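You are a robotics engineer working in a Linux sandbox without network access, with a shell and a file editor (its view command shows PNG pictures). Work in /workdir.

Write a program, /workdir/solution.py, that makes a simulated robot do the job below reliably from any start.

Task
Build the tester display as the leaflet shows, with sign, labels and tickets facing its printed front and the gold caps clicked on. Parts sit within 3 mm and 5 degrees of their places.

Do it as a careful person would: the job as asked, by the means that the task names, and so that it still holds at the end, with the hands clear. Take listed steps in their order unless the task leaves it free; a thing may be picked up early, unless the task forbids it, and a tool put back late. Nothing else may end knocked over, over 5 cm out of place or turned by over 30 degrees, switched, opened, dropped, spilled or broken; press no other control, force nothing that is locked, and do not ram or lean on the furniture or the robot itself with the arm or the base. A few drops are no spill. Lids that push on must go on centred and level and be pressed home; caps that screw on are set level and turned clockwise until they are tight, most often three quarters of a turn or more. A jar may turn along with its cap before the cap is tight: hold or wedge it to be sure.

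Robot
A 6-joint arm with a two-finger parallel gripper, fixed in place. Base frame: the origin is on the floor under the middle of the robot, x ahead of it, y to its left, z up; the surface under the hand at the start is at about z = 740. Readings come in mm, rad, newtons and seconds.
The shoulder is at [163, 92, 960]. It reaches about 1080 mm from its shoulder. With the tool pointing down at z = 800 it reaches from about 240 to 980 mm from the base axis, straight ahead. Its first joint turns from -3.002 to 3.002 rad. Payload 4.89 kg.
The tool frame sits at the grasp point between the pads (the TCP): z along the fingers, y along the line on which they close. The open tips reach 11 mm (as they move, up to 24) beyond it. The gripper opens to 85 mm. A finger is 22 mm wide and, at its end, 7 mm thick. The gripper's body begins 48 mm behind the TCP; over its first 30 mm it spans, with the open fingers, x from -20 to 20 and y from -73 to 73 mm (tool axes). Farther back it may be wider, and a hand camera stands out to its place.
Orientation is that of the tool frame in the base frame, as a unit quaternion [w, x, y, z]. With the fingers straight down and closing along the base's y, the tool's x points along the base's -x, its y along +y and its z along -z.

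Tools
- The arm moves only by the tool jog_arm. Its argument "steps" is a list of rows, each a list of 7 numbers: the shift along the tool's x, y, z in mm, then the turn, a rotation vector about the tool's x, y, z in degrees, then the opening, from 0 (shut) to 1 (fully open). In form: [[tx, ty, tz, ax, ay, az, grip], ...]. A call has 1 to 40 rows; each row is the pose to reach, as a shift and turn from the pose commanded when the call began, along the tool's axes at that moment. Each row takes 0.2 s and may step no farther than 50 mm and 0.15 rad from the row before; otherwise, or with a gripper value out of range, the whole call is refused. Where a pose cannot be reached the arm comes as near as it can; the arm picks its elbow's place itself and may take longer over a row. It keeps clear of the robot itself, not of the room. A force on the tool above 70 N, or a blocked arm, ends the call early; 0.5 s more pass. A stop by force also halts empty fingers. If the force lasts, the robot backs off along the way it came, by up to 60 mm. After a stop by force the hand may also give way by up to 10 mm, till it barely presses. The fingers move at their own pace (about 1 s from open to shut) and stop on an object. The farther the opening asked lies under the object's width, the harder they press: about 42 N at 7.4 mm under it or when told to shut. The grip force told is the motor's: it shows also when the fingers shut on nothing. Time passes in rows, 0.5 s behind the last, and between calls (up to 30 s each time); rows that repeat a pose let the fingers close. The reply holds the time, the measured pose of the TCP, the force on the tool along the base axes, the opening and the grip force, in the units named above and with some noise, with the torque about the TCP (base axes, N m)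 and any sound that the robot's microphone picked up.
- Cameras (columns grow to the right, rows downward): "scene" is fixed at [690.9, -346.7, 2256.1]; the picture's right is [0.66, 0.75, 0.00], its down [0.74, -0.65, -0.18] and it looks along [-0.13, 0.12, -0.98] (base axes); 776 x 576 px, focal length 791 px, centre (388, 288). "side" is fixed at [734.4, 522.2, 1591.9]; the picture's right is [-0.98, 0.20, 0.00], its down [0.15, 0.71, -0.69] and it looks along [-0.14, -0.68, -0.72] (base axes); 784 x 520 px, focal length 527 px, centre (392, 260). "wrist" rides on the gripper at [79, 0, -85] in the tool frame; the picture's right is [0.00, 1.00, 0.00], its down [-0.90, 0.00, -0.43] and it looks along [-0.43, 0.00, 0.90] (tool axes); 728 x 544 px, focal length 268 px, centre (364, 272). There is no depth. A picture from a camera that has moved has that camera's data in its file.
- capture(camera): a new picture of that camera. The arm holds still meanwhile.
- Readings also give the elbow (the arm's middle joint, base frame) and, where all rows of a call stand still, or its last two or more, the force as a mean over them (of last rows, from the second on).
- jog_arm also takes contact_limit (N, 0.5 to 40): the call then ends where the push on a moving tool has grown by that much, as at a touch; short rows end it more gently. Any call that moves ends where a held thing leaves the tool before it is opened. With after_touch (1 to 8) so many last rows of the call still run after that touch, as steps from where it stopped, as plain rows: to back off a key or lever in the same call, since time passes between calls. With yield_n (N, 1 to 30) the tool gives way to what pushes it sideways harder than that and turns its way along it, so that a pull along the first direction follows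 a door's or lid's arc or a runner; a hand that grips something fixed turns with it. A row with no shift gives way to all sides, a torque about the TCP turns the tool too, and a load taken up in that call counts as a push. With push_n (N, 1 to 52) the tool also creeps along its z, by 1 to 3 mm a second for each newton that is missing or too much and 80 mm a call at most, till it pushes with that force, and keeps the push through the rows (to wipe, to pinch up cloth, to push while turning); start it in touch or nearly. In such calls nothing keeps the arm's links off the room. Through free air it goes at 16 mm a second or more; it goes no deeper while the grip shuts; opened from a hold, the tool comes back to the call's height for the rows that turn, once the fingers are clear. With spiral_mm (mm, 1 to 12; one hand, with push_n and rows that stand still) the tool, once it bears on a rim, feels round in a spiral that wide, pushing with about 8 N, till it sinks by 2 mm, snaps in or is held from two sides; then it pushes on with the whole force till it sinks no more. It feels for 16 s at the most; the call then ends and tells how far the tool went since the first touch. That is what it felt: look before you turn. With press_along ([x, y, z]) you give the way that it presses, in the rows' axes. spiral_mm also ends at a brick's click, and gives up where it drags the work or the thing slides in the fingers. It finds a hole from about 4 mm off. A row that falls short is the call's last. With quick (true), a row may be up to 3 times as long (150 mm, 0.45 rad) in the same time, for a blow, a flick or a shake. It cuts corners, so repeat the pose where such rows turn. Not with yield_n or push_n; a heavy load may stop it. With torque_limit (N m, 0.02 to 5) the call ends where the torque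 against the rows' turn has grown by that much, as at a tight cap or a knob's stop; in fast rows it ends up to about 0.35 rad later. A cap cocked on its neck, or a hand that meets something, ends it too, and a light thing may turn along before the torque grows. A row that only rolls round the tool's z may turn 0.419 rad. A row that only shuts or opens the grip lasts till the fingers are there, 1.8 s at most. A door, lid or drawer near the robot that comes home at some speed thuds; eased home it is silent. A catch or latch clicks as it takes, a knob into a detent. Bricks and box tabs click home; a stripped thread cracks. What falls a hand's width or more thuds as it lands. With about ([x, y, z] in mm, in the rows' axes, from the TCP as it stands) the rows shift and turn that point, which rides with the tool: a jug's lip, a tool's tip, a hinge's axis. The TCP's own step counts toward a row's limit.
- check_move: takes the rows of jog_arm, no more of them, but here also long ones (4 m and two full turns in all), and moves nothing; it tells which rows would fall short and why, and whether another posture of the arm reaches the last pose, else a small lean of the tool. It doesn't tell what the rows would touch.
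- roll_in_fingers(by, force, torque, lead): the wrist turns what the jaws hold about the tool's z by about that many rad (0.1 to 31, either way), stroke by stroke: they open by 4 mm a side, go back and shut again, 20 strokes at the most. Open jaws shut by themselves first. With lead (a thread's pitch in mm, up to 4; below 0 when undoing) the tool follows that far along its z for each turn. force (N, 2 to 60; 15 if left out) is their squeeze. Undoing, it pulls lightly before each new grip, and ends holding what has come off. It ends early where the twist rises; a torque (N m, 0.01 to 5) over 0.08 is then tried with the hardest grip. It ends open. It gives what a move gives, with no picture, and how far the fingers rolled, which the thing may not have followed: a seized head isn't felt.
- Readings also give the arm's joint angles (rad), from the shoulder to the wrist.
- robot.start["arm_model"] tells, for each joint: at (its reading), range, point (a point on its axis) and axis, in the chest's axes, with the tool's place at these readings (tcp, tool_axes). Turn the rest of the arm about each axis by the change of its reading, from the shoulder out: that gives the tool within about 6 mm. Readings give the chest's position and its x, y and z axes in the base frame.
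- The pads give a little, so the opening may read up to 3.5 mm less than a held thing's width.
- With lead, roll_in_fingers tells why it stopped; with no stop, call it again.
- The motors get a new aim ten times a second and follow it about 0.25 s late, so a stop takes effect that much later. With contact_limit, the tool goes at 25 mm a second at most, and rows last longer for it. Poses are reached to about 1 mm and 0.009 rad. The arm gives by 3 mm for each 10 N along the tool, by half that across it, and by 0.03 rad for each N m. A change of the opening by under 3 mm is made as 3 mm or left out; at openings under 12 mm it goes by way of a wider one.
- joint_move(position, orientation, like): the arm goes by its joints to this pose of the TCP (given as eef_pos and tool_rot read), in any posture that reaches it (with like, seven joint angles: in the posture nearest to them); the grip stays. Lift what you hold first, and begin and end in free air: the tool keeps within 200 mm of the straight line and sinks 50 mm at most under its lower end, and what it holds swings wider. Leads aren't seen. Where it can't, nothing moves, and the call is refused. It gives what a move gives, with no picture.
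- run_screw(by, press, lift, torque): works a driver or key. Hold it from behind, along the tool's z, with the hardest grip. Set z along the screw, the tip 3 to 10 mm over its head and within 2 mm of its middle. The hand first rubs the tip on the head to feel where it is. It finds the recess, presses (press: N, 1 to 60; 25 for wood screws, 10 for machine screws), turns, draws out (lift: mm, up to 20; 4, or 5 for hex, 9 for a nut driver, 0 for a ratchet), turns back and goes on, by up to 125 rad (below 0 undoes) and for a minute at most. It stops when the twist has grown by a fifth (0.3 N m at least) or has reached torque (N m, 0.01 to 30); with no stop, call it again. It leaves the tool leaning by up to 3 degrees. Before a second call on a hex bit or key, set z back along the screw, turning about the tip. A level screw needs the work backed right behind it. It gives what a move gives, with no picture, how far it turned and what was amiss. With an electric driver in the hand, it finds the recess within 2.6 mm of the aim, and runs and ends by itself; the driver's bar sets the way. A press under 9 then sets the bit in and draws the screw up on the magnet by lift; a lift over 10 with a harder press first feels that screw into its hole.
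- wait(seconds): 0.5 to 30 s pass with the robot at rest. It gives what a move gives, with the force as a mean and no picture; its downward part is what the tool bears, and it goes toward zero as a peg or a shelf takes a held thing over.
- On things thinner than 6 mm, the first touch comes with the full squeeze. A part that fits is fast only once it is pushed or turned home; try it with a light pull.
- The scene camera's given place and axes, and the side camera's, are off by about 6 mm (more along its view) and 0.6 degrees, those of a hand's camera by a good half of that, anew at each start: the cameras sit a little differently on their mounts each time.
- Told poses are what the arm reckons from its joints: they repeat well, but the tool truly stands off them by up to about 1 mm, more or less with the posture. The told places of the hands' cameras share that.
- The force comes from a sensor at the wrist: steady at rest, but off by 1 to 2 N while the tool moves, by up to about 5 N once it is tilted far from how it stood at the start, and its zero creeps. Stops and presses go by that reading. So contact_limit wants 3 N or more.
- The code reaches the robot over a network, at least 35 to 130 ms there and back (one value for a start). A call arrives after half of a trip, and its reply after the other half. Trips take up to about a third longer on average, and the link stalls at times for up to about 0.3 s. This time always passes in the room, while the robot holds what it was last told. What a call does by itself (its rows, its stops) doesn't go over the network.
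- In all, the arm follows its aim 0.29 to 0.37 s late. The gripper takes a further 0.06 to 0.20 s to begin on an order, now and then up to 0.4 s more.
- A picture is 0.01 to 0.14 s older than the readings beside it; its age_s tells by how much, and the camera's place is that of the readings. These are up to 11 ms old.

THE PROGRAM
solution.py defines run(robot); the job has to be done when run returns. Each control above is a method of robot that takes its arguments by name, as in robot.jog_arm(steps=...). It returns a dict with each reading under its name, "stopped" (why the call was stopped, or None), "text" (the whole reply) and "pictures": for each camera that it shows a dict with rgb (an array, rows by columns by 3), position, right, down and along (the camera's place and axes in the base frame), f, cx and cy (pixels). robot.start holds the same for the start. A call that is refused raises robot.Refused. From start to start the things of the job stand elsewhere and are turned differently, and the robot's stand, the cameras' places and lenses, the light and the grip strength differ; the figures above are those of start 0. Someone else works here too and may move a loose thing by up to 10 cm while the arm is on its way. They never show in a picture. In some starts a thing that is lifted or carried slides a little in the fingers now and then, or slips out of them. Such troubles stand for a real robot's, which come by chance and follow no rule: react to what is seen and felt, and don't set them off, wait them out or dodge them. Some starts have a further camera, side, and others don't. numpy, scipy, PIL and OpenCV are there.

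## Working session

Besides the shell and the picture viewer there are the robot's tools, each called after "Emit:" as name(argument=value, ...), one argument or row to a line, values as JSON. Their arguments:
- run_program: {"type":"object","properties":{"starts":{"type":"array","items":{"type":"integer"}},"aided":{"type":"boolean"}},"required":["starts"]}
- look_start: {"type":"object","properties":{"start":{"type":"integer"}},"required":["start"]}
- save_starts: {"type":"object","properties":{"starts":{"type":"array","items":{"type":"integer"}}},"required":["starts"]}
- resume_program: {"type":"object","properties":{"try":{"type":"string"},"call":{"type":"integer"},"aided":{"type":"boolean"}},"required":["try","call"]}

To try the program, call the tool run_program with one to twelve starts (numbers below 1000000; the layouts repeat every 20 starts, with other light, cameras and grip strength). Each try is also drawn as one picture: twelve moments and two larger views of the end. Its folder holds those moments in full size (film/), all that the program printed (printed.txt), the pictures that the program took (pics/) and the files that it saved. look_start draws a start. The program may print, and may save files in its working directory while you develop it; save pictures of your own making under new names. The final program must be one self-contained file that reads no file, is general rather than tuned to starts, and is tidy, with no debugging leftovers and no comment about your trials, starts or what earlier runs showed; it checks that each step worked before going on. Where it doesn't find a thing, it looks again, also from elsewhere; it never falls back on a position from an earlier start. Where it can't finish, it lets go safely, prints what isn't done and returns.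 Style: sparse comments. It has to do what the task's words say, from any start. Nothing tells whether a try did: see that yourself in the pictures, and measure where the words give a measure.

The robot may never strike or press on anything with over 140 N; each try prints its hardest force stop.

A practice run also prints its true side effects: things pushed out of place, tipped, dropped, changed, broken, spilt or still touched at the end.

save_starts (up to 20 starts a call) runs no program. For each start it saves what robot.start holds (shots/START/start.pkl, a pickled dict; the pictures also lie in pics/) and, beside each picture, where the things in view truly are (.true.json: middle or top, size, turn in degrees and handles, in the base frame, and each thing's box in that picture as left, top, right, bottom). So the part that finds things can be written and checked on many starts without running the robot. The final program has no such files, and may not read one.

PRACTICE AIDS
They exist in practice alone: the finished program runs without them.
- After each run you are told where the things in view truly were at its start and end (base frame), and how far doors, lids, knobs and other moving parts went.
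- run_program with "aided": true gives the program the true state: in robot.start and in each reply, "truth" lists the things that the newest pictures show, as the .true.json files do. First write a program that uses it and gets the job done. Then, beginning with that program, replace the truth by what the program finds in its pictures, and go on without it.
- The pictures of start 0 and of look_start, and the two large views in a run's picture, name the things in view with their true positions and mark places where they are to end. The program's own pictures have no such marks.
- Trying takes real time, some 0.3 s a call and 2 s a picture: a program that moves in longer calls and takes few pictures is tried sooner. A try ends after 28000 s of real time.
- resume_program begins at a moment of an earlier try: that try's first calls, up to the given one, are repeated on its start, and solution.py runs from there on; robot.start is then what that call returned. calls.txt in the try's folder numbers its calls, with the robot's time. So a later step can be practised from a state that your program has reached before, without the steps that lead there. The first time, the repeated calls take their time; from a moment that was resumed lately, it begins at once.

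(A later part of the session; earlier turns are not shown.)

```bash
cd /workdir; cat dev/p5.py
```

```text
# ---------------------------------------------------------------- the bench

TALLEST = 235.0
WHITE = 180.0  # the level to which white is brought in the hand camera's pictures
WRIST_RADIUS = 52.0
SIGHT = np.array([[79.0, 0.0, -85.0], [-0.17, 0.0, 0.985]])


def gap(points, solids, enough):
    """The least distance from the points to the solids, as far as it is under enough."""
    low, high = points.min(0) - enough, points.max(0) + enough
    for solid in solids:
        extent = np.abs(solid.pose[:3, :3]) @ solid.half
        if (solid.pose[:3, 3] + extent > low).all() and (solid.pose[:3, 3] - extent < high).all():
            enough = min(enough, solid.distance(points).min())
    return enough


class Bench:
    """Knows what stands where, and takes the hand and its camera from place to place in between."""

    def __init__(self, robot):
        self.robot, self.arm = robot, Arm(robot)
        self.parts = leaflet()
        self.mat = self.base = self.leaflet = None
        self.surveyed, self.asides = False, itertools.cycle((70, -50, 130))
        self.held = self.hold = None
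        self.error, self.mounts = np.eye(4), []
        self.balance = self.sharpening = None
        self.rng = np.random.default_rng(0)

    def part_of(self, kind):
        return next(part for part in self.parts if part.kind is kind)

    def standing_about(self, *but):
        return [p for p in self.parts if p.pose is not None and p is not self.held and p not in but]

    def things(self, *but):
        solids = [solid for part in self.standing_about(*but) for solid in part.solids()]
        return solids + ([] if self.base is None or BASE in but else [BASE.solids[0].at(self.base)])

    def racks(self):
        return [block(*p.kind.rack[:2], -RACK_FLOOR, p.kind.rack[2] - RACK_FLOOR).at(p.home)
                for p in self.parts if p.home is not None]

    def floors(self):
        return [MAT.solids[0].at(self.mat), block(3000, 3000, -99, -MAT_THICKNESS).at(self.mat)]

    def grounds(self):
        return self.floors() + [BASE.solids[0].at(self.base)]

    def clear_of_ground(self, points):
        """Each point's distance from table, mat and base, with the base's holes left free."""
        on_base = apply(inv(self.base), points)
        base = np.where(BASE.over_holes(on_base), on_base[:, 2] + 18, BASE.distance(on_base))
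        return np.min([base] + [solid.distance(points) for solid in self.floors()], axis=0)

    def cloths(self):
        return [block(300, 500, -MAT_THICKNESS, 25, s * (MAT_SIZE[0] / 2 + 160)).at(self.mat) for s in (-1, 1)]

    def room(self):
        """The wall and the leaning leaflet behind the mat, the cloths beside it, and the robot's stand."""
        foot, width = shift(0, MAT_SIZE[1] / 2 + 30, -MAT_THICKNESS), 1800
        if self.leaflet is not None:
            foot, width = inv(self.mat) @ self.leaflet @ shift(y=-12), LEAFLET_WIDTH + 100
        solids = [block(width, 200, 0, 380, 0, 100).at(foot @ turn(x=-27)),
                  block(3000, 200, -99, 1500, 0, WALL_Y + 100)]
        if not self.surveyed:
            solids.append(block(MAT_SIZE[0] + 40, MAT_SIZE[1] + 40, 0, TALLEST))
        stand = [drum(200, -999, -110).at(shift(*self.arm.shoulder)), drum(120, -110, 90).at(shift(*self.arm.shoulder))]
        cloths = [cloth for cloth in self.cloths()
                  if all(cloth.distance(p.pose[None, :3, 3]) > 8 + 50 * p.fallen for p in self.standing_about())]
        return [solid.at(self.mat) for solid in solids] + cloths + stand

    def obstacles(self, *but):
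        sign, solids = self.part_of(SIGN), self.room() + self.racks() + self.things(*but)
        may_hang = sign.pose is None and all(post.done for post in sign.hosts)
        return solids + [block(2 * POST_X, 30, 0, POST_TOP + 30, 0, POST_Y).at(self.base) for _ in range(may_hang)]

    def clearance(self, pose, opening, solids, enough, laden=False):
        points = hand_points(round(opening))
        if laden and self.held:
            points = np.vstack([points, apply(self.hold, self.held.kind.shape.skin)])
        wrist = gap(self.arm.posture(pose).balls, solids, enough + WRIST_RADIUS) - WRIST_RADIUS
        return gap(apply(pose, points), solids, wrist) if wrist > 0 else wrist

    def within_reach(self, pose):
        inward = unit((self.arm.shoulder - pose[:3, 3]) * (1, 1, 0))
        for _ in range(60):
            if self.arm.posture(pose).stretch > 0.965:
                pose = shift(*10 * inward) @ pose
        return pose

    def routes(self, start, goal):
        """Ways from start to goal: straight, over the top, by the front, and then any way round."""
        yield [goal]
        top = max(start[2, 3], goal[2, 3])
        forward = -self.mat[:3, 1]
        options = itertools.product((0, 30, 70, 120, 180, 250, 330), (0, 50, 90, 150), (0, 50, 150))
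        for rise, out, back in sorted(options, key=sum):
            ends = shift(*out * forward) @ start, shift(*back * forward) @ goal
            above = [self.within_reach(raised(pose, top + rise - pose[2, 3])) for pose in ends]
            yield [ends[0], *above, ends[1], goal]
        rng = np.random.default_rng(0)
        for size, level in itertools.product(np.linspace(60, 260, 240), (0, top + 260)):
            ends = [raised(pose, rng.choice((0, 25, 60))) for pose in (start, goal)]
            vias = [self.within_reach(shift(*size * rng.uniform((-1, -1, 0), 1)) @ pose) for pose in ends]
            above = [self.within_reach(raised(via, max(0, level - via[2, 3]))) for via in vias]
            yield [ends[0], vias[0], *above, vias[1], ends[1], goal]

    def travel(self, goal):
        arm, start = self.arm, self.arm.aim
        solids = self.obstacles() + self.floors()
        opening = arm.width if self.held else max(arm.width, arm.opening)
        ends = [(pose[:3, 3], self.clearance(pose, opening, solids, 18, True)) for pose in (start, goal)]
        rooms = {}

        def free(pose, widening):
            key = pose.round(2).tobytes()
            if key not in rooms:
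                reached = arm.reaches(pose, 0.01) or norm((pose - start)[:3, 3]) < 40
                rooms[key] = self.clearance(pose, opening, solids, 20, True) if reached else -np.inf
            return rooms[key] >= min(18, *(room - 1.5 + widening * norm(pose[:3, 3] - end)
                                           for end, room in ends))

        for widening, count in ((0.12, 85), (0.04, 85), (0.04, None), (0.0, None)):
            for route in itertools.islice(self.routes(start, goal), count):
                if all(free(pose, widening) for pose in route):
                    poses = [pose for a, b in zip([start] + route, route)
                             if not np.allclose(a, b, atol=1e-3) for pose in arm.sweep(a, b)]
                    if all(free(pose, widening) for pose in poses):
                        dbg(" travel", widening, count, len(poses), untwist(inv(self.mat) @ goal)[:3], [e[1] for e in ends], level=2)  #dbg
                        return arm.follow(poses)
        raise NoWay("there is no free way for the hand")

    def vantage(self, point, distance, yaw=0.0, lean=0.0):
        """A tool pose from which the camera sees a point well, or None."""
        solids = self.obstacles() + self.floors()
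        pose = frame((self.mat @ pointing_down(yaw, lean))[:3, :3])
        pose = shift(*point - apply(pose, SIGHT[0] + distance * SIGHT[1])) @ pose
        for rise in range(0, 200, 20):
            tried = self.within_reach(raised(pose, rise))
            if self.arm.reaches(tried) and self.clearance(tried, self.arm.width, solids, 25, True) >= 22:
                return tried
        return None

    def look(self):
        view = View(self.robot.capture(camera="wrist")["pictures"]["wrist"])
        if self.balance is None:
            self.balance = WHITE / white_of(view)[1] / tint_of(view, self.mat)
            self.sharpening = np.clip(2 * blur_of(view) - 0.9, 0, 2)
        detail = view.rgb - cv2.GaussianBlur(view.rgb, (0, 0), 1)
        view.rgb = np.float32(np.clip((view.rgb + self.sharpening * detail) * self.balance, 0, 255 * min(self.balance)))
        self.mounts.append(untwist(inv(self.arm.pose) @ view.told))
        view.tool = view.told @ inv(twist(np.median(self.mounts, axis=0)))
        view.camera = view.told @ self.error
        view.blockers = [solid.at(view.tool, 0.3) for solid in finger_solids(self.arm.width + 1.2)]
        dbg_view(view)  #dbg
        return view

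    def look_from(self, stations):
        views = []
        for station in stations:
            pose = self.vantage(*station)
            if pose is not None:
                with contextlib.suppress(NoWay):
                    self.travel(pose)
                    views.append(self.look())
        return views

    def overview(self, aside=0):
        side = 1 if apply(inv(self.mat), self.arm.aim[:3, 3])[0] > 0 else -1
        there = [(apply(self.mat, (side * x, aside - 40, 0)), 410) for x in (330, 110, -110, -330)]
        back = [(apply(self.mat, (side * x, aside - 30, 0)), 450, 0, 25) for x in (-270, 0, 270)]
        return self.look_from(there + back)

    def look_round(self, point, distance):
        turns = (-90, 30), (0, 30), (0, -10), (90, 30), (160, 20)
        return self.look_from([(point, distance, *turning) for turning in turns])


class Surveyor(Bench):
    """Finds the mat, the base and the parts, and the hand camera's true place."""

    def find_mat(self):
        arm, found = self.arm, []
        for camera in ("scene", "scene", "scene", "scene", "wrist"):
            found.append(find_mat(View(self.robot.capture(camera=camera)["pictures"][camera]), arm.pose[:3, 3]))
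            if found[-1][0] > 0.25:
                break
            back = shift(*40 * unit((arm.shoulder - arm.aim[:3, 3]) * (1, 1, 0)) + 50 * UP) @ arm.aim
            if arm.reaches(back) and norm(back[:2, 3] - arm.shoulder[:2]) > 330 and back[2, 3] < TABLE_Z + 560:
                arm.glide(back)
        score, mat = max(found, key=lambda match: match[0])
        dbg("mat", score, untwist(mat))  #dbg
        if score < 0.16:
            raise Trouble("the mat isn't to be seen")
        self.mat = mat @ turn(z=180 * (mat[:3, 1] @ (mat[:3, 3] - arm.shoulder) < 0))

    def find_base(self, views):
        """The base's rough pose; views gains closer ones."""
        for _ in range(2):
            base = find_plate(BASE, views, self.mat, BASE_THICKNESS, 0.25)
            middle = (self.mat if base is None else base)[:3, 3]
            views += self.look_from([(middle, 340, 90), (middle, 340, -90)])
            if base is not None:
                return standing(middle, heading(base))
        raise Trouble("the base isn't to be seen")

    def calibrate(self, views, span):
        fits = [fit(BASE, self.base, [view], (span, span, 0.7 * span, 0, 0, span / 8), (20, 20, 9, 1, 1, 2),
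                    blockers=self.things(BASE)) for view in views]
        good = [(view, pose) for view, (pose, share) in zip(views, fits) if share > 0.5]
        dbg("calibration shares", [share for _, share in fits])  #dbg
        if len(good) < 3:
            raise Trouble("the base isn't seen well enough")
        self.error, self.base = calibrate(*zip(*good), self.base)
        dbg("calibration", untwist(self.error), untwist(self.base))  #dbg
        self.mat[2, 3] = self.base[2, 3] - BASE_THICKNESS
        for view in views:
            view.camera = view.told @ self.error

    def survey(self):
        self.surveyed, self.base = False, None
        for part in self.parts:
            part.pose = part.home = None
        self.find_mat()
        views = self.overview()
        self.base = self.find_base(views)
        self.calibrate(views, 12)
        self.mat, _ = fit(MAT, self.mat, views, (40, 40, 0, 0, 0, 4), (50, 50, 0, 0, 0, 5),
                          blockers=self.things())
        self.leaflet = find_leaflet(views, self.mat)
        order = (SHELF, POST, SIGN, TESTER, SUPPORT, POT, CAP, TICKET, CUP)
        for part in sorted(self.parts, key=lambda p: order.index(p.kind)):
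            pose, score = self.locate(part, views)
            part.pose = pose if score > 0.42 else None
        self.surveyed = all(part.pose is not None for part in self.parts if part.kind is POST)
        middle = self.base[:3, 3]
        views += self.look_from([(middle, 200, -90), (middle, 230, 0, 25), (middle, 190, 0, -10),
                                 (middle, 200, 90), (middle, 220, 170, -15)])
        self.calibrate(views, 3)
        for part in self.standing_about():
            part.pose = self.facing(part, self.refit(part, part.pose, views, 2)[0], views)
            if part.kind.rack:
                part.home = standing(part.pose[:3, 3], heading(part.pose))
        self.find_missing(views)
        self.surveyed = True

    def survey_again(self):
        """Looks whether the base and the loose parts are still where they were, and finds them if not."""
        views = self.overview()
        try:
            self.follow_base(views)
        except Trouble:
            self.move_base(self.find_base(views))
            self.follow_base(views, 6)
        for part in self.standing_about():
            if not part.done:
                pose, score = self.rate(part, part.pose, views, 3)
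                dbg("again", part.name, score, level=1 + (score > 0.7))  #dbg
                if score < 0.55 or norm((pose - part.pose)[:3, 3]) > 3:
                    part.lose()
        self.find_missing(views)

    def find_missing(self, views):
        for part in self.parts:
            if part.pose is None:
                part.pose = self.search(part, views)
        if any(part.pose is None for part in self.parts):
            views = views + self.overview(next(self.asides))
            for part in self.parts:
                if part.pose is None:
                    part.pose = self.search(part, views)

    def move_base(self, base):
        for part in self.parts:
            if part.done:
                part.pose = base @ inv(self.base) @ part.pose
        self.base = base

    def follow_base(self, views, span=3):
        hiding = self.held.solids() if self.held else []
        base, share = fit(BASE, self.base, views, (span, span, 0, 0, 0, span / 6), (5, 5, 1, 0, 0, 1),
                          blockers=self.things(BASE) + hiding)
        dbg("base", untwist(inv(self.base) @ base), share, level=1 + (share > 0.8))  #dbg
        covered = any(part.pose is None for part in self.parts if part.kind in (SIGN, SHELF))
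        if share < (0.33 if covered else 0.5):
            raise Trouble("the base isn't where it was")
        self.move_base(base)

    def refit(self, part, pose, views, span):
        """A loose part's pose and the share of its outline that is borne out."""
        kind, askew = part.kind, tilt(pose) > 3
        yaw = 0 if kind.round and tilt(pose) < 8 else 10
        loose = np.array([30, 30, 0.6, 0, 0, yaw])
        spans = np.array([span, span, 0, 0, 0, min(span, yaw, 6)])
        racked = kind.rack and tilt(pose) < 8
        if kind is SIGN and racked:
            loose[3], spans[3] = 3, 4 * (span < 6)
        elif len(views) > 2 and askew:
            loose[2:5] = 4, 8, 8
        axes = standing(apply(pose, kind.shape.middle * (tilt(pose) > 20)), heading(pose))
        pose, share = fit(kind.shape, pose, views, spans, loose, axes,
                          blockers=self.things(part) + ([] if racked else self.racks()),
                          floor=self.mat[2, 3] + kind.rack[2] + 1 if racked else part.veil(pose))
        return self.rested(part, pose), share

    def rested(self, part, pose):
        """The pose of a fallen part, put right on the surface that it lies on."""
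        if tilt(pose) < 20:
            return pose
        shape, up = part.kind.shape, pose[2, :3]
        if norm(up - up.round()) * shape.radius < 1.5 and not part.kind.round:
            pose = pose @ shift(*shape.middle) @ turn(*np.degrees(np.cross(up.round(), up))) @ shift(*-shape.middle)
        air = gap(apply(pose, shape.skin), self.grounds(), 9)
        return raised(pose, -air * (abs(air) < 2))

    def rate(self, part, guess, views, span):
        pose, share = self.refit(part, guess, views, span)
        return pose, share * min(1.0, 0.4 + colour_share(part, pose, views, self.things(part)))

    def guesses(self, part, views):
        """Poses in which a part may be standing on the mat or in its rack."""
        kind, others = part.kind, self.things(part)
        if kind is SHELF:
            levels = (0, BASE_THICKNESS) if self.surveyed else (0,)
            return [find_plate(kind.shape, views, self.mat, level, 0.0, others) for level in levels]
        drawings = [] if self.leaflet is None else [self.room()[0].at(np.eye(4), -18)]
        poses = [pose for pose in colour_peaks(kind, part.colour, views, self.mat)
                 if gap(apply(pose, [(0, 0, 12)]), others + drawings, 9) > 6
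                 and sum(view.shows(apply(pose, kind.core), others).mean() > 0.6 for view in views) > 1][:8]
        if kind is SIGN:
            poses += [pose @ shift(y=-2) @ turn(x=-3) for pose in poses]
            poses += [find_face_down(views, self.base, others)] if part.last_seen is not None else []
        if kind is POT:
            for pose in list(poses):
                on_mat = apply(inv(self.mat), pose[:3, 3])
                over = np.abs(on_mat[:2]) - np.array(MAT_SIZE) / 2
                if over.max() > -5:
                    out = np.sign(on_mat) * np.r_[over == over.max(), 0]
                    poses.append(pose @ shift(*-5 * out - 4 * UP) @ turn(*14 * np.cross(UP, out)))
                    poses.append(raised(pose, -MAT_THICKNESS))
        return poses

    def locate(self, part, views):
        """The pose of a part that stands upright, and how well the views bear it out."""
        pose, score = None, 0.0
        for guess in self.guesses(part, views):
            if guess is not None and score < 0.85:
                pose, score = max((pose, score), self.rate(part, guess, views, 9), key=lambda f: f[1])
        dbg("located", part.name, None if pose is None else untwist(inv(self.mat) @ pose), score)  #dbg
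        return None if pose is None else self.facing(part, pose, views), score

    def alike(self, part):
        """For each of a part's colours the other things that may show it."""
        table = [(3000, 1000, -10, -9, 0, s * (MAT_SIZE[1] / 2 + 498)) for s in (-1, 1)]
        table += [(1000, 3000, -10, -9, s * (MAT_SIZE[0] / 2 + 498)) for s in (-1, 1)]
        small = self.things(part, BASE, self.part_of(SHELF))
        others = {"white": self.things(part) + [block(*piece).at(self.mat) for piece in table],
                  "wood": small + self.racks(), "gold": small + self.cloths()}
        return {colour: [solid.at(np.eye(4), 1) for solid in others.get(colour, small)]
                for colour in part.colours}

    def scrutinise(self, part, views, around):
        """The pose of a part that lies in any way around a point, and how well close views bear it out."""
        kind, about = part.kind, self.things(part) + self.racks()
        under = circle(kind.shape.radius, 0)[:, :3] + around * (1, 1, 0)
        floor = next(z for z in self.mat[2, 3] + np.arange(-10, 30) if self.clear_of_ground(under + z * UP).max() > 0)
        likeness = Likeness(part, views, self.alike(part), about, around, floor - 1, self.grounds()[-1])
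        twins = np.array([kind.twin(*twin) for twin in kind.twins])
        swing = 180 / kind.shape.radius
        span = np.array([1.5, 1.5, 1.5 + kind.shape.height / 40, swing, swing, 0 if kind.round else 2])

        def judged(pose, handicap, span):
            pose, share = fit(kind.shape, pose, views, span, 2 * span, pose @ shift(*kind.shape.middle),
                              blockers=about, floor=part.veil(pose))
            skin = apply(pose, kind.shape.skin)
            colours = likeness.colours(pose[None, :3, :3], apply(pose, [kind.shape.middle]), None)[0]
            marked = marks(part, pose, views, about)
            share += np.clip(marked, -0.1, 0.1)
            dbg("  fit", tilt(pose), share, colours, gap(skin, about + self.floors(), 9), level=2)  #dbg
            rests = gap(skin, about + self.floors(), 9) < 4 and self.clear_of_ground(skin).min() > -3
            blank = kind is SIGN and pose[2, 1] > 0.99 and skin[:, 2].min() > self.base[2, 3] - 3
            trusted = blank or part.at_home(pose) or kind is TICKET and marked > 0.2
            return (rests * (share + colours / 2 - handicap), pose,
                    share * min(1.0, (1 if trusted else 0.5) + 1.5 * colours))

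        guesses = [(pose, 0.04 * tipping) for tipping in (0, 1) for pose in likeness.likely_poses(twins, tipping)]
        guesses += [(pose, 0) for pose in (part.pose, self.base @ part.place)
                    if pose is not None and norm(apply(pose, kind.shape.middle) - around) < kind.shape.radius + 20]
        found = [judged(pose @ twin, handicap, span) for (pose, handicap), twin in itertools.product(guesses, twins)]
        found.sort(key=lambda f: -f[0])
        found += [judged(pose, 0.04, 2.5 * span) for _, pose, share in found[:2] if share < 0.85]
        worth, pose, share = max(found, key=lambda f: f[0], default=(0, None, 0))
        if worth <= 0:
            return None, 0.0
        if tilt(pose) < 3:
            pose = standing(pose[:3, 3], heading(pose))
        dbg("searched", part.name, apply(inv(self.mat) @ pose, kind.shape.middle), tilt(pose), share)  #dbg
        return self.rested(part, self.facing(part, pose, views)), share

    def look_closely(self, part, point):
        views, part.doubted = self.look_round(point, 150 + part.kind.shape.radius), True
        dbg_state(self, "searched " + part.name, middle=point, close=len(views))  #dbg
        return self.scrutinise(part, views, point) if len(views) > 1 else (None, 0.0)

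    def whereabouts(self, part, views):
        """Places at which a part's colour shows in views from afar, the likeliest first."""
        alike = self.alike(part)
        hiding = self.grounds() + self.room()
        hiding += [solid.at(np.eye(4), 2) for solid in self.things(part, BASE) + self.racks()]
        floors = self.grounds() + self.racks()
        floors += [solid for other in self.standing_about() if other.kind is SHELF for solid in other.solids()]
        images = [np.max([evidence(view, colour, alike[colour]) for colour in part.own_colours], axis=0)
                  for view in views]
        near = self.base[:3, 3] if part.last_seen is None else part.last_seen
        return blobs(part.kind.shape, views, images, self.mat, hiding, floors, near)

    def search(self, part, views):
        """The pose of a part that may stand or lie anywhere, or None."""
        upright, score = self.locate(part, views)
        places = self.whereabouts(part, views)[:3]
        if score > 0.42:
            part.pose = upright
            places.insert(0, apply(upright, part.kind.shape.middle))
        if part.last_seen is not None:
            places.append(np.r_[part.last_seen[:2], self.base[2, 3]])
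        best = (upright, score - 0.1)
        for i, place in enumerate(places):
            if all(norm(place - other) > 0.6 * part.kind.shape.radius for other in places[:i]):
                best = max(best, self.look_closely(part, place), key=lambda found: found[1])
                if best[1] > 0.66:
                    break
        return best[0] if best[1] > 0.55 else None

    def facing(self, part, pose, views):
        """A part's pose, turned as its groove or its print shows."""
        kind, others = part.kind, self.things(part)
        if kind is TESTER and tilt(pose) < 20:
            return pose @ turn(z=label_turn(pose, views, others))
        if kind is POT and tilt(pose) < 20:
            for view in sorted(views, key=lambda v: norm(v.camera[:3, 3] - pose[:3, 3])):
                angle = lettering_turn(part, pose, view)
                if angle is not None:
                    return pose @ turn(z=angle)
        if kind.round:
            return pose
        near = [view for view in views if kind is POST or norm(view.camera[:3, 3] - pose[:3, 3]) < 260]
        poses = [pose @ kind.twin(*twin) for twin in (kind.twins if kind is TICKET else ((0, 0), (0, 180)))]
        scores = [marks(part, twin, near, others + self.racks()) for twin in poses]
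        dbg("marks", part.name, scores, level=1 + (scores[0] > max(scores) - 0.02))  #dbg
        return poses[np.argmax(scores)] if max(scores) > scores[0] + 0.09 else pose
```

```bash
cd /workdir; ls runs/057_start516/pics | tail -20; grep -E "#12[5-9] |#130 " runs/057_start516/dbg.txt | cut -c1-200 | head -30
```

```text
123_wrist.json
123_wrist.png
125_wrist.json
125_wrist.png
127_wrist.json
127_wrist.png
129_wrist.json
129_wrist.png
132_wrist.json
132_wrist.png
134_wrist.json
134_wrist.png
136_wrist.json
136_wrist.png
139_wrist.json
139_wrist.png
141_wrist.json
141_wrist.png
146_wrist.json
146_wrist.png
2 #125 t=347 c=131   jog 1 {} [ 0.38  1.18 -1.62 -0.69 -0.07  0.45] [2.90 0.00 4.10] 10.30 37.80 None 
1 #125 t=347 c=131 gripped 10.30 [2.90 0.00 4.10] [ 0.45  1.11 -1.63 -0.69 -0.08  0.35]
2 #126 t=349 c=131   jog 13 {} [ 0.  0.  0. -0. -0. -0.] [1.40 0.30 0.60] 0.00 30.40 stopped in row 9: the held thing left the tool; the commanded pose is now the measured one 
2 #127 t=351 c=131   jog 4 {} [ 0.09  0.04  0.03 -0.14 -0.02 -0.04] [1.20 -0.40 0.00] 0.00 30.50 None 
1 #127 t=351 c=131 TROUBLE a move stopped (stopped in row 9: the held thing left the tool; the commanded pose is now the measured one)
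1 #127 t=351 c=131 PRINT At the sign: a move stopped (stopped in row 9: the held thing left the tool; the co.
2 #128 t=352 c=131   jog 4 {} [ 0.09  0.04  0.03 -0.14 -0.02 -0.04] [1.40 -0.30 0.30] 0.00 30.60 None 
2 #129 t=355 c=131   jog 3 {'contact_limit': 10} [ 1.79  1.06  1.52  0.13 -0.08 -0.02] [1.20 0.50 0.20] 0.00 30.70 None 
2 #130 t=358 c=131   jog 1 {} [ 1.74  1.19  1.49  0.13 -0.08 -0.02] [1.20 0.10 0.30] 85.10 0.00 None 
1 #130 t=358 c=369 base [ 0.  0. -0. -0. -0. -0.] 0.00
1 #130 t=358 c=369 plate nan [-378.  420.   26.    0.    0.   -0.] 0.00
1 #130 t=358 c=369 plate nan [-399.46  399.64   26.      0.     -0.      3.  ] 0.00
1 #130 t=358 c=369 plate nan [-419.83  378.19   26.      0.      0.      6.  ] 0.00
1 #130 t=358 c=369 plate nan [-439.05  355.7    26.      0.     -0.      9.  ] 0.00
1 #130 t=358 c=432 plate nan [-378.  420.   26.    0.    0.   -0.] 0.00
1 #130 t=358 c=432 plate nan [-399.46  399.64   26.      0.     -0.      3.  ] 0.00
1 #130 t=358 c=432 plate nan [-419.83  378.19   26.      0.      0.      6.  ] 0.00
1 #130 t=358 c=432 plate nan [-439.05  355.7    26.      0.     -0.      9.  ] 0.00
1 #130 t=358 c=495 TROUBLE the base isn't to be seen
1 #130 t=358 c=495 PRINT At the sign: the base isn't to be seen.
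```

```bash
cd /workdir; sed -n 1,330p dev/p6.py
```

```text
# ---------------------------------------------------------------- building

STEEPEST = 62.0
PAD_SPOTS = ((11, 11), (7, 7), (4.5, 8), (3, 3), (1.7, 11), (1.35, 1.35))  # from a pad's end and lower side
SIGN_STAND = shift(y=-13.5)
UNSEEN, UNCLICKED = "isn't to be seen in its place", "hasn't clicked"


@dataclass
class Grasp:
    tool: np.ndarray            # the tool in the part's frame
    width: float
    opening: float
    cost: float = 0.0
    entry: np.ndarray = None    # the tool as its fingers begin to shut

    def __post_init__(self):
        self.entry = self.tool if self.entry is None else self.entry


@dataclass
class Goal:
    pose: np.ndarray
    depth: float = 0.0
    cost: float = 0.0
    spin: float = None  # for a part's own place: how it is turned there


def spiral(count):
    """Offsets that cover a disc evenly, from its middle outward, and differently for each count."""
    k = np.arange(count)
    return 0.46 * np.sqrt(k)[:, None] * np.c_[np.sin(2.4 * k + count), np.cos(2.4 * k + count)]


def close_to(a, b, distance, angle):
    change = untwist(inv(a) @ b)
    return norm(change[:3]) < distance and norm(change[3:]) < angle


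def rise_over(part, pose, tool):
    """The way out that takes the finger tips over the part."""
    tips = apply(tool, tip_reach(0) * UP)
    return float(np.clip(apply(pose, part.kind.shape.skin)[:, 2].max() - tips[2] + 12, 20, 80))


def grasps(part, cramped=False):
    """The ways to hold a part. A fallen or cramped one is taken aslant, with the pads' corners if need be."""
    kind, margin = part.kind, part.kind.margins[0]
    for lean, (index, (x, height, inset)), (yaw, width) in itertools.product(
            kind.leans, enumerate(kind.grips), kind.widths.items()):
        tool = shift(x, 0, height) @ pointing_down(yaw, lean) @ shift(z=inset - tip_reach(width))
        yield Grasp(tool, width, width + margin, (lean < 0) / 2 + index / 2)
    for (rank, upright, width), lean in itertools.product(
            pinches(part) if cramped or tilt(part.pose) > 6 else (), np.arange(-180, 180, 7.5)):
        pinch = upright @ turn(y=-lean)
        side, across, along = (part.pose @ pinch)[2, :3]
        if -along >= np.cos(np.radians(STEEPEST)) and abs(across) < (0.3 if kind.round else 0.6):
            for inset, aside in PAD_SPOTS:
                tool = pinch @ shift(np.sign(side) * (11 - aside), 0, inset - tip_reach(width))
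                if gap(apply(tool, hand_points(round(width + 4))), kind.shape.bulk, 1) >= 1:
                    yield Grasp(tool, width, width + min(margin, 14), rank + (11 - inset) / 4 + (11 - aside) / 10)
    if kind is SIGN and part.fallen:
        yield from scoops(np.sign(part.pose[2, 1]))


def pinches(part):
    """Ranks, tool frames and widths. A card that lies propped up is also taken level, at its lower edge."""
    for rank, (centre, widths) in enumerate(part.kind.pinches):
        for yaw, width in widths.items():
            pinch = centre @ pointing_down(yaw)
            yield rank, pinch, width
            _, across, along = (part.pose @ pinch)[2, :3]
            if part.kind in (SIGN, TICKET) and 0.1 < abs(across) < 0.45 and abs(along) > 0.7:
                roll, edge = np.arctan(-across / along), np.sign(across) * width / 2
                pinch = pinch @ shift(y=-edge) @ turn(x=np.degrees(roll)) @ shift(y=edge * np.cos(roll))
                yield rank, pinch, width * np.cos(roll)


def scoops(back_up):
    """Grasps of the lying sign in which one finger reaches under its top edge."""
    for yaw, x, roll, opening in itertools.product((90, -90), (0, 25, -25, 50, -50), (20, 35, 45, 55), (31, 21)):
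        sine, cosine = np.sin(np.radians(roll)), np.cos(np.radians(roll))
        inset = min(25, (opening / 2 - 3 - 1.5 * cosine) / sine)
        depth = inset * cosine - 1.5 * sine
        top, hand = shift(x, 0, SIGN.shape.height), pointing_down(yaw) @ shift(z=-tip_reach(3))
        yield Grasp(top @ shift(z=-depth) @ hand, 3, opening, 4 + abs(x) / 20 + 60 / depth,
                    top @ shift(z=-inset) @ turn(x=-back_up * roll) @ hand)


class Planner(Surveyor):
    """Chooses how to take a part and where to take it."""

    def target(self, part):
        """Where a part belongs, going by the parts that take it."""
        if not part.hosts:
            return self.base @ part.place
        seats = np.tile(part.place[:3, 3] + part.depth * UP, (len(part.hosts), 1))
        if len(seats) == 2:
            seats[:, 0] = [host.place[0, 3] for host in part.hosts]
        moved = np.array([apply(inv(self.base) @ host.pose @ inv(host.place), seat)
                          for host, seat in zip(part.hosts, seats)])
        across = moved[-1] - moved[0]
        return (self.base @ shift(*(moved - seats).mean(0)) @ part.place
                @ turn(z=np.degrees(np.arctan2(across[1], across[0]))))

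    def awkwardness(self, tool, width, opening, rise, solids):
        """How tight it is for the hand to come to this pose and to leave it; inf if it can't."""
        stations = [shift(*h * way_out(tool)) @ tool for h in np.linspace(0, rise, 2 + int(rise / 22))]
        if not all(map(self.arm.reaches, (stations[0], stations[-1]))):
            return np.inf
        if gap(apply(tool, hand_points(round(width))), self.grounds(), 0) < -0.8:
            return np.inf
        room = 9.0
        for station in stations:
            room = self.clearance(station, opening, solids, room)
            if room < 1.2:
                return np.inf
        return 30 / room - 30 / 9 + 150 * max(0, self.arm.posture(stations[-1]).stretch - 0.95)

    def ease(self, pose, choice, solids):
        """The cost of the handiest of some grasps on a part in a pose."""
        lowest = np.inf
        options = [(grasp.cost + slant(pose @ grasp.entry) / 16, grasp) for grasp in choice
                   if slant(pose @ grasp.entry) < STEEPEST]
        for cost, grasp in sorted(options, key=lambda option: option[0]):
            if cost < lowest:
                cost += self.awkwardness(pose @ grasp.entry, grasp.width, grasp.opening, 25, solids)
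                lowest = min(lowest, cost)
        return lowest

    def plan(self, part, goals, choice=None):
        """The handiest grasp that is clear both at the part and at one of the goals, with that goal."""
        if not goals:
            return None
        held = part is self.held
        choice = choice or ([Grasp(inv(self.hold), self.grasp.width, 0)] if held else list(grasps(part)))
        solids, known = self.obstacles(part, BASE) + [BASE.solids[0].at(raised(self.base, -2))], {}
        first = part.pose @ np.array([grasp.entry for grasp in choice])
        last = np.array([goal.pose for goal in goals])[:, None] @ np.array([grasp.tool for grasp in choice])
        costs = np.degrees(np.arccos(np.clip(-last[..., :3, 1] @ self.base[:3, 0], -1, 1))) / 90
        costs += [grasp.cost for grasp in choice]
        for miss in () if held else part.misses:
            tips, camera = norm((first - miss)[:, :3] @ [[0, 79], [0, 0], [0, -85], [1, 1]], axis=1).T
            costs += 8 * (tips < 10) + np.clip(12 - camera / 10, 0, 8)
        costs += [[goal.cost + norm(untwist(inv(part.pose) @ goal.pose)[3:]) / 200] for goal in goals]
        for ends in [last] if held else [first, last]:
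            angles = slant(ends)
            costs += np.where(angles > STEEPEST, np.inf, angles / 16 + (angles / 40) ** 2)
            costs += 6 * ends[..., 2, 1] ** 2

        def tightness(pose, tool, width, opening, least):
            key = (np.rint(tool * 20).astype(int).tobytes(), width, opening)
            if key not in known:
                known[key] = self.awkwardness(tool, width, opening, max(least, rise_over(part, pose, tool)), solids)
            return known[key]

        best, lowest = None, np.inf
        for i, j in zip(*np.unravel_index(np.argsort(costs, None), costs.shape)):
            goal, grasp, cost = goals[i], choice[j], costs[i, j]
            if cost >= lowest:
                break
            if not held:
                cost += tightness(part.pose, first[j], grasp.width, grasp.opening, 0)
            if cost < lowest:
                shortfalls = {0, part.fallen * (2.5 if goal.depth else 5 * (tilt(goal.pose) > 20))}
                cost += min(4 * short + tightness(goal.pose, raised(last[i, j], short), grasp.width,
                                                  grasp.width + part.kind.margins[1], goal.depth + 18)
                            for short in shortfalls)
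            if cost < lowest:
                best, lowest = (grasp, goal), cost
        if best: dbg("plan", part.name, "width", best[0].width, "slants", slant(part.pose @ best[0].entry), slant(best[1].pose @ best[0].tool), "yaw", yaw_and_swing(inv(self.base) @ best[1].pose @ best[0].tool)[0], "goal", best[1].spin, untwist(inv(self.mat) @ best[1].pose).round(), lowest)  #dbg
        else: dbg("no plan", part.name, len(goals))  #dbg
        return best

    def free_spots(self, part):
        """Places on the mat with room to set a part down, the roomiest first."""
        x, y = grid_of(np.array(MAT_SIZE) / 2 - 45, 20)
        points = apply(self.mat, np.c_[x.ravel(), y.ravel(), np.full(x.size, 10)])
        room = np.min([solid.distance(points) for solid in self.obstacles(part)], axis=0)
        worth = np.minimum(room, 75) - 0.03 * norm(points - part.pose[:3, 3], axis=1) - 0.05 * y.ravel()
        worth[room < norm(part.kind.shape.skin[:, :2], axis=1).max() * (0.3 if part.kind is SHELF else 1) + 6] = -np.inf
        found = []
        while len(found) < 5 and worth.max() > -np.inf:
            found.append(points[worth.argmax()])
            worth[norm(points - found[-1], axis=1) < 50] = -np.inf
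        return [standing(point - 10 * UP, heading(self.base)) for point in found]

    def ledges(self, sign):
        """Where the fallen sign can lie on the base with room for a finger under its top edge."""
        back_up, solids, goals = np.sign(sign.pose[2, 1]), self.obstacles(sign), []
        lying = shift(z=1.5) @ turn(x=90) @ turn(z=90 - 90 * back_up) @ shift(z=20 - SIGN.shape.height)
        sides = (0, BASE.size[1]), (90, BASE.size[0]), (-90, BASE.size[0])
        for (yaw, across), along in itertools.product(sides, range(-60, 61, 20)):
            pose = self.base @ turn(z=yaw) @ shift(along, -across / 2) @ lying
            goals.append(Goal(pose, 0, self.ease(pose, scoops(back_up), solids) + abs(along) / 30))
        return goals

    def beds(self, part, spots):
        """Where a fallen part can lie on the mat, the cheaper the more room there is to stand it up."""
        shape, up, solids = part.kind.shape, part.pose[2, :3], self.obstacles(part)
        upper = np.degrees(np.arctan2(up[0], -up[1])) * part.kind.round
        sides = [turn(x=-90) @ turn(z=spin - upper) @ shift(*-shape.middle) for spin in (0, 90, 180, 270)]
        heights = [-apply(side, shape.skin)[:, 2].min() for side in sides]
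        sides = [raised(side, height) for side, height in zip(sides, heights) if side[2, :3] @ up > 0.98
                 or height < 1.2 * min(heights) and side[2, :3] @ up > -0.3 + 0.6 * (abs(up[2]) < 0.5)]
        goals = []
        for spot, yaw in itertools.product(spots, range(-180, 180, 30)):
            bed = spot @ turn(z=yaw)
            tools = [bed @ shift(0, shape.height / 3, 12) @ pointing_down(*hand) @ shift(z=-tip_reach(40))
                     for hand in ((0, -35), (180, 45))]
            cost = 40 + sum(min(12, self.awkwardness(tool, 40, 60, 30, solids)) for tool in tools)
            goals += [Goal(bed @ side, 0, cost) for side in sides]
        return goals

    def resting_places(self, part):
        """Where a part can wait: in its rack, upright on the mat or, if it has fallen, lying more handily."""
        kind, spots = part.kind, self.free_spots(part)
        goals = self.beds(part, spots) if part.fallen else []
        if kind is SIGN and part.fallen:
            goals += self.ledges(part)
        if part.home is not None:
            goals += [Goal(part.home @ turn(z=spin), kind.rack[2] - RACK_FLOOR, spin / 90) for spin in (0, 180)]
        for (rank, spot), yaw in itertools.product(enumerate(spots), range(-180, 180, 30)):
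            cost = 4 + rank + abs(yaw) / (100 if part.fallen else 15)
            goals.append(Goal(spot @ turn(z=yaw), 0, cost + 20 * (kind in (SIGN, TICKET))))
        racks, others = self.racks(), self.things(part, BASE)
        base = [BASE.solids[0].at(self.base)]
        return [goal for goal in goals if gap(skin := apply(goal.pose, kind.shape.skin), others, 1) >= 1
                and (goal.depth or gap(skin, others + racks, 4) >= 4 and gap(skin + 5 * UP, base, 4) >= 4)]

    def homeward(self, part, choice):
        """A grasp and a goal that take a part to its own place, or None."""
        if part.kind is SIGN and tilt(part.pose) > 8:
            return self.plan(part, [Goal(self.base @ SIGN_STAND, spin=0)], choice)
        if part.fallen and part.kind.round:
            return None
        return self.plan(part, [Goal(self.target(part) @ turn(z=spin), part.depth, spin=spin)
                                for spin in part.kind.spins], choice)

    def leads_on(self, part, pose):
        """Whether a part that rested in a pose could be taken to its place or, if it lay, be stood up."""
        present, part.pose = part.pose, pose
        choice = list(grasps(part))
        upright = [goal for goal in self.resting_places(part) if tilt(goal.pose) < 20] if part.fallen else []
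        found = self.homeward(part, choice) or self.plan(part, upright, choice)
        part.pose = present
        return found is not None

    def halfway(self, part, choice):
        """A grasp and a goal that leave a part where it is handier to take, or None."""
        goals = [goal for goal in self.resting_places(part) if not close_to(goal.pose, part.pose, 15, 15)]
        tried = []
        while len(tried) < 6 and (found := self.plan(part, goals, choice)):
            if self.leads_on(part, found[1].pose):
                return found
            tried.append(found)
            goals = [goal for goal in goals if not close_to(goal.pose, found[1].pose, 60, 50)]
        return tried[0] if tried else None

    def next_move(self, part):
        for cramped in (False, True)[int(tilt(part.pose) > 6):]:
            choice = list(grasps(part, cramped))
            found = self.homeward(part, choice) or self.halfway(part, choice)
            if found:
                return found
        return None

    def fingertips_at(self, part, point, stroke=np.zeros(3)):
        """The handiest pose in which the shut finger tips come down to a point and can make a stroke."""
        solids, options = self.obstacles(part, BASE) + [BASE.solids[0].at(raised(self.base, -2))], []
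        for lean, yaw in itertools.product(range(0, 51, 10), range(-180, 180, 30)):
            tool = frame((self.base @ pointing_down(yaw, lean))[:3, :3])
            tool = shift(*point - apply(tool, (10 * (lean > 0), 0, tip_reach(0)))) @ tool
            cost = max(self.awkwardness(shift(*share * stroke) @ tool, 0, 0, 25, solids) for share in (0, 0.5, 1))
            if gap(apply(raised(tool, 4), hand_points(0)), part.solids(), 1) >= 1:
                options.append((cost + lean / 8 + abs(yaw) / 200, tool))
        cost, tool = min(options, key=lambda option: option[0], default=(np.inf, None))
        if cost == np.inf:
            raise NoWay(f"the hand can't get at the {part.name}")
        return tool

    def nudges(self, part):
        """Strokes that bring a part into the open, the best first: from where, by how much, whether on its top."""
        shape, solids, options = part.kind.shape, self.obstacles(part), []
        middle, skin = apply(part.pose, shape.middle), apply(part.pose, shape.skin)
        beside = [rack for rack in self.racks() if gap(skin + 6 * UP, [rack], 9) < gap(skin, [rack], 9) + 4]
        fence = self.room() + self.things(part) + beside
        fence.append(block(2000, 200, -99, 99, 0, -MAT_SIZE[1] / 2 - 100).at(self.mat))
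        uphill = np.linalg.lstsq((skin - middle)[:, :2], (skin - middle)[:, 2], rcond=None)[0]
        uphill *= len(beside) < len(self.racks())
        choice = [grasp for grasp in grasps(part) if slant(part.pose @ grasp.entry) < 25][::1 + 2 * part.kind.round]

        def outside(way, distance):
            points = middle + np.arange(0, shape.radius + 20, 0.5)[:, None] * way
            return points[np.argmax(shape.distance(apply(inv(part.pose), points)) > distance)]

        for angle, length in itertools.product(range(0, 360, 20), (20, 50)):
            way = turn(z=angle)[:3, 0]
            rooms = [gap(skin + share * length * way + 2.5 * UP, fence, 25) for share in (0, 0.3, 0.65, 1)]
            if min(rooms) > min(rooms[0], 2) - 0.7:
                cost = min(20, self.ease(shift(*length * way) @ part.pose, choice, solids)) - rooms[-1] / 5
                cost += self.rng.uniform(0, 3) - 25 * uphill @ way[:2]
                options.append((cost, np.r_[outside(-way, 17)[:2], skin[:, 2].min() + 1], (length + 6) * way, False))
                rolls = part.kind.round and part.fallen and abs(way @ part.pose[:3, 2]) < 0.5
                if rolls or abs(skin[:, 2].min() - self.mat[2, 3]) > 3:
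                    options.append((cost + 2, outside(UP, 0), length * way, True))
        return [option[1:] for option in sorted(options, key=lambda option: option[0])]


class Builder(Planner):
    """Takes the parts one by one, seats them, checks them, and puts right what has gone wrong."""

    def __init__(self, robot):
        super().__init__(robot)
        self.grasp, self.firmness = None, 0.0
        self.upset = False

    def approach(self, part, choose):
        """Brings the hand over a part and makes sure of where that is. Returns choose's grasp and goal."""
        arm = self.arm
        for _ in range(4):
            found = choose(part)
            if found is None:
                return None
            grasp, before = found[0], part.pose
            if abs(arm.opening - grasp.opening) > 3:
                arm.grip(grasp.opening)
            tool = before @ grasp.entry
            over = shift(*rise_over(part, before, tool) * way_out(tool)) @ tool
            views = []
```

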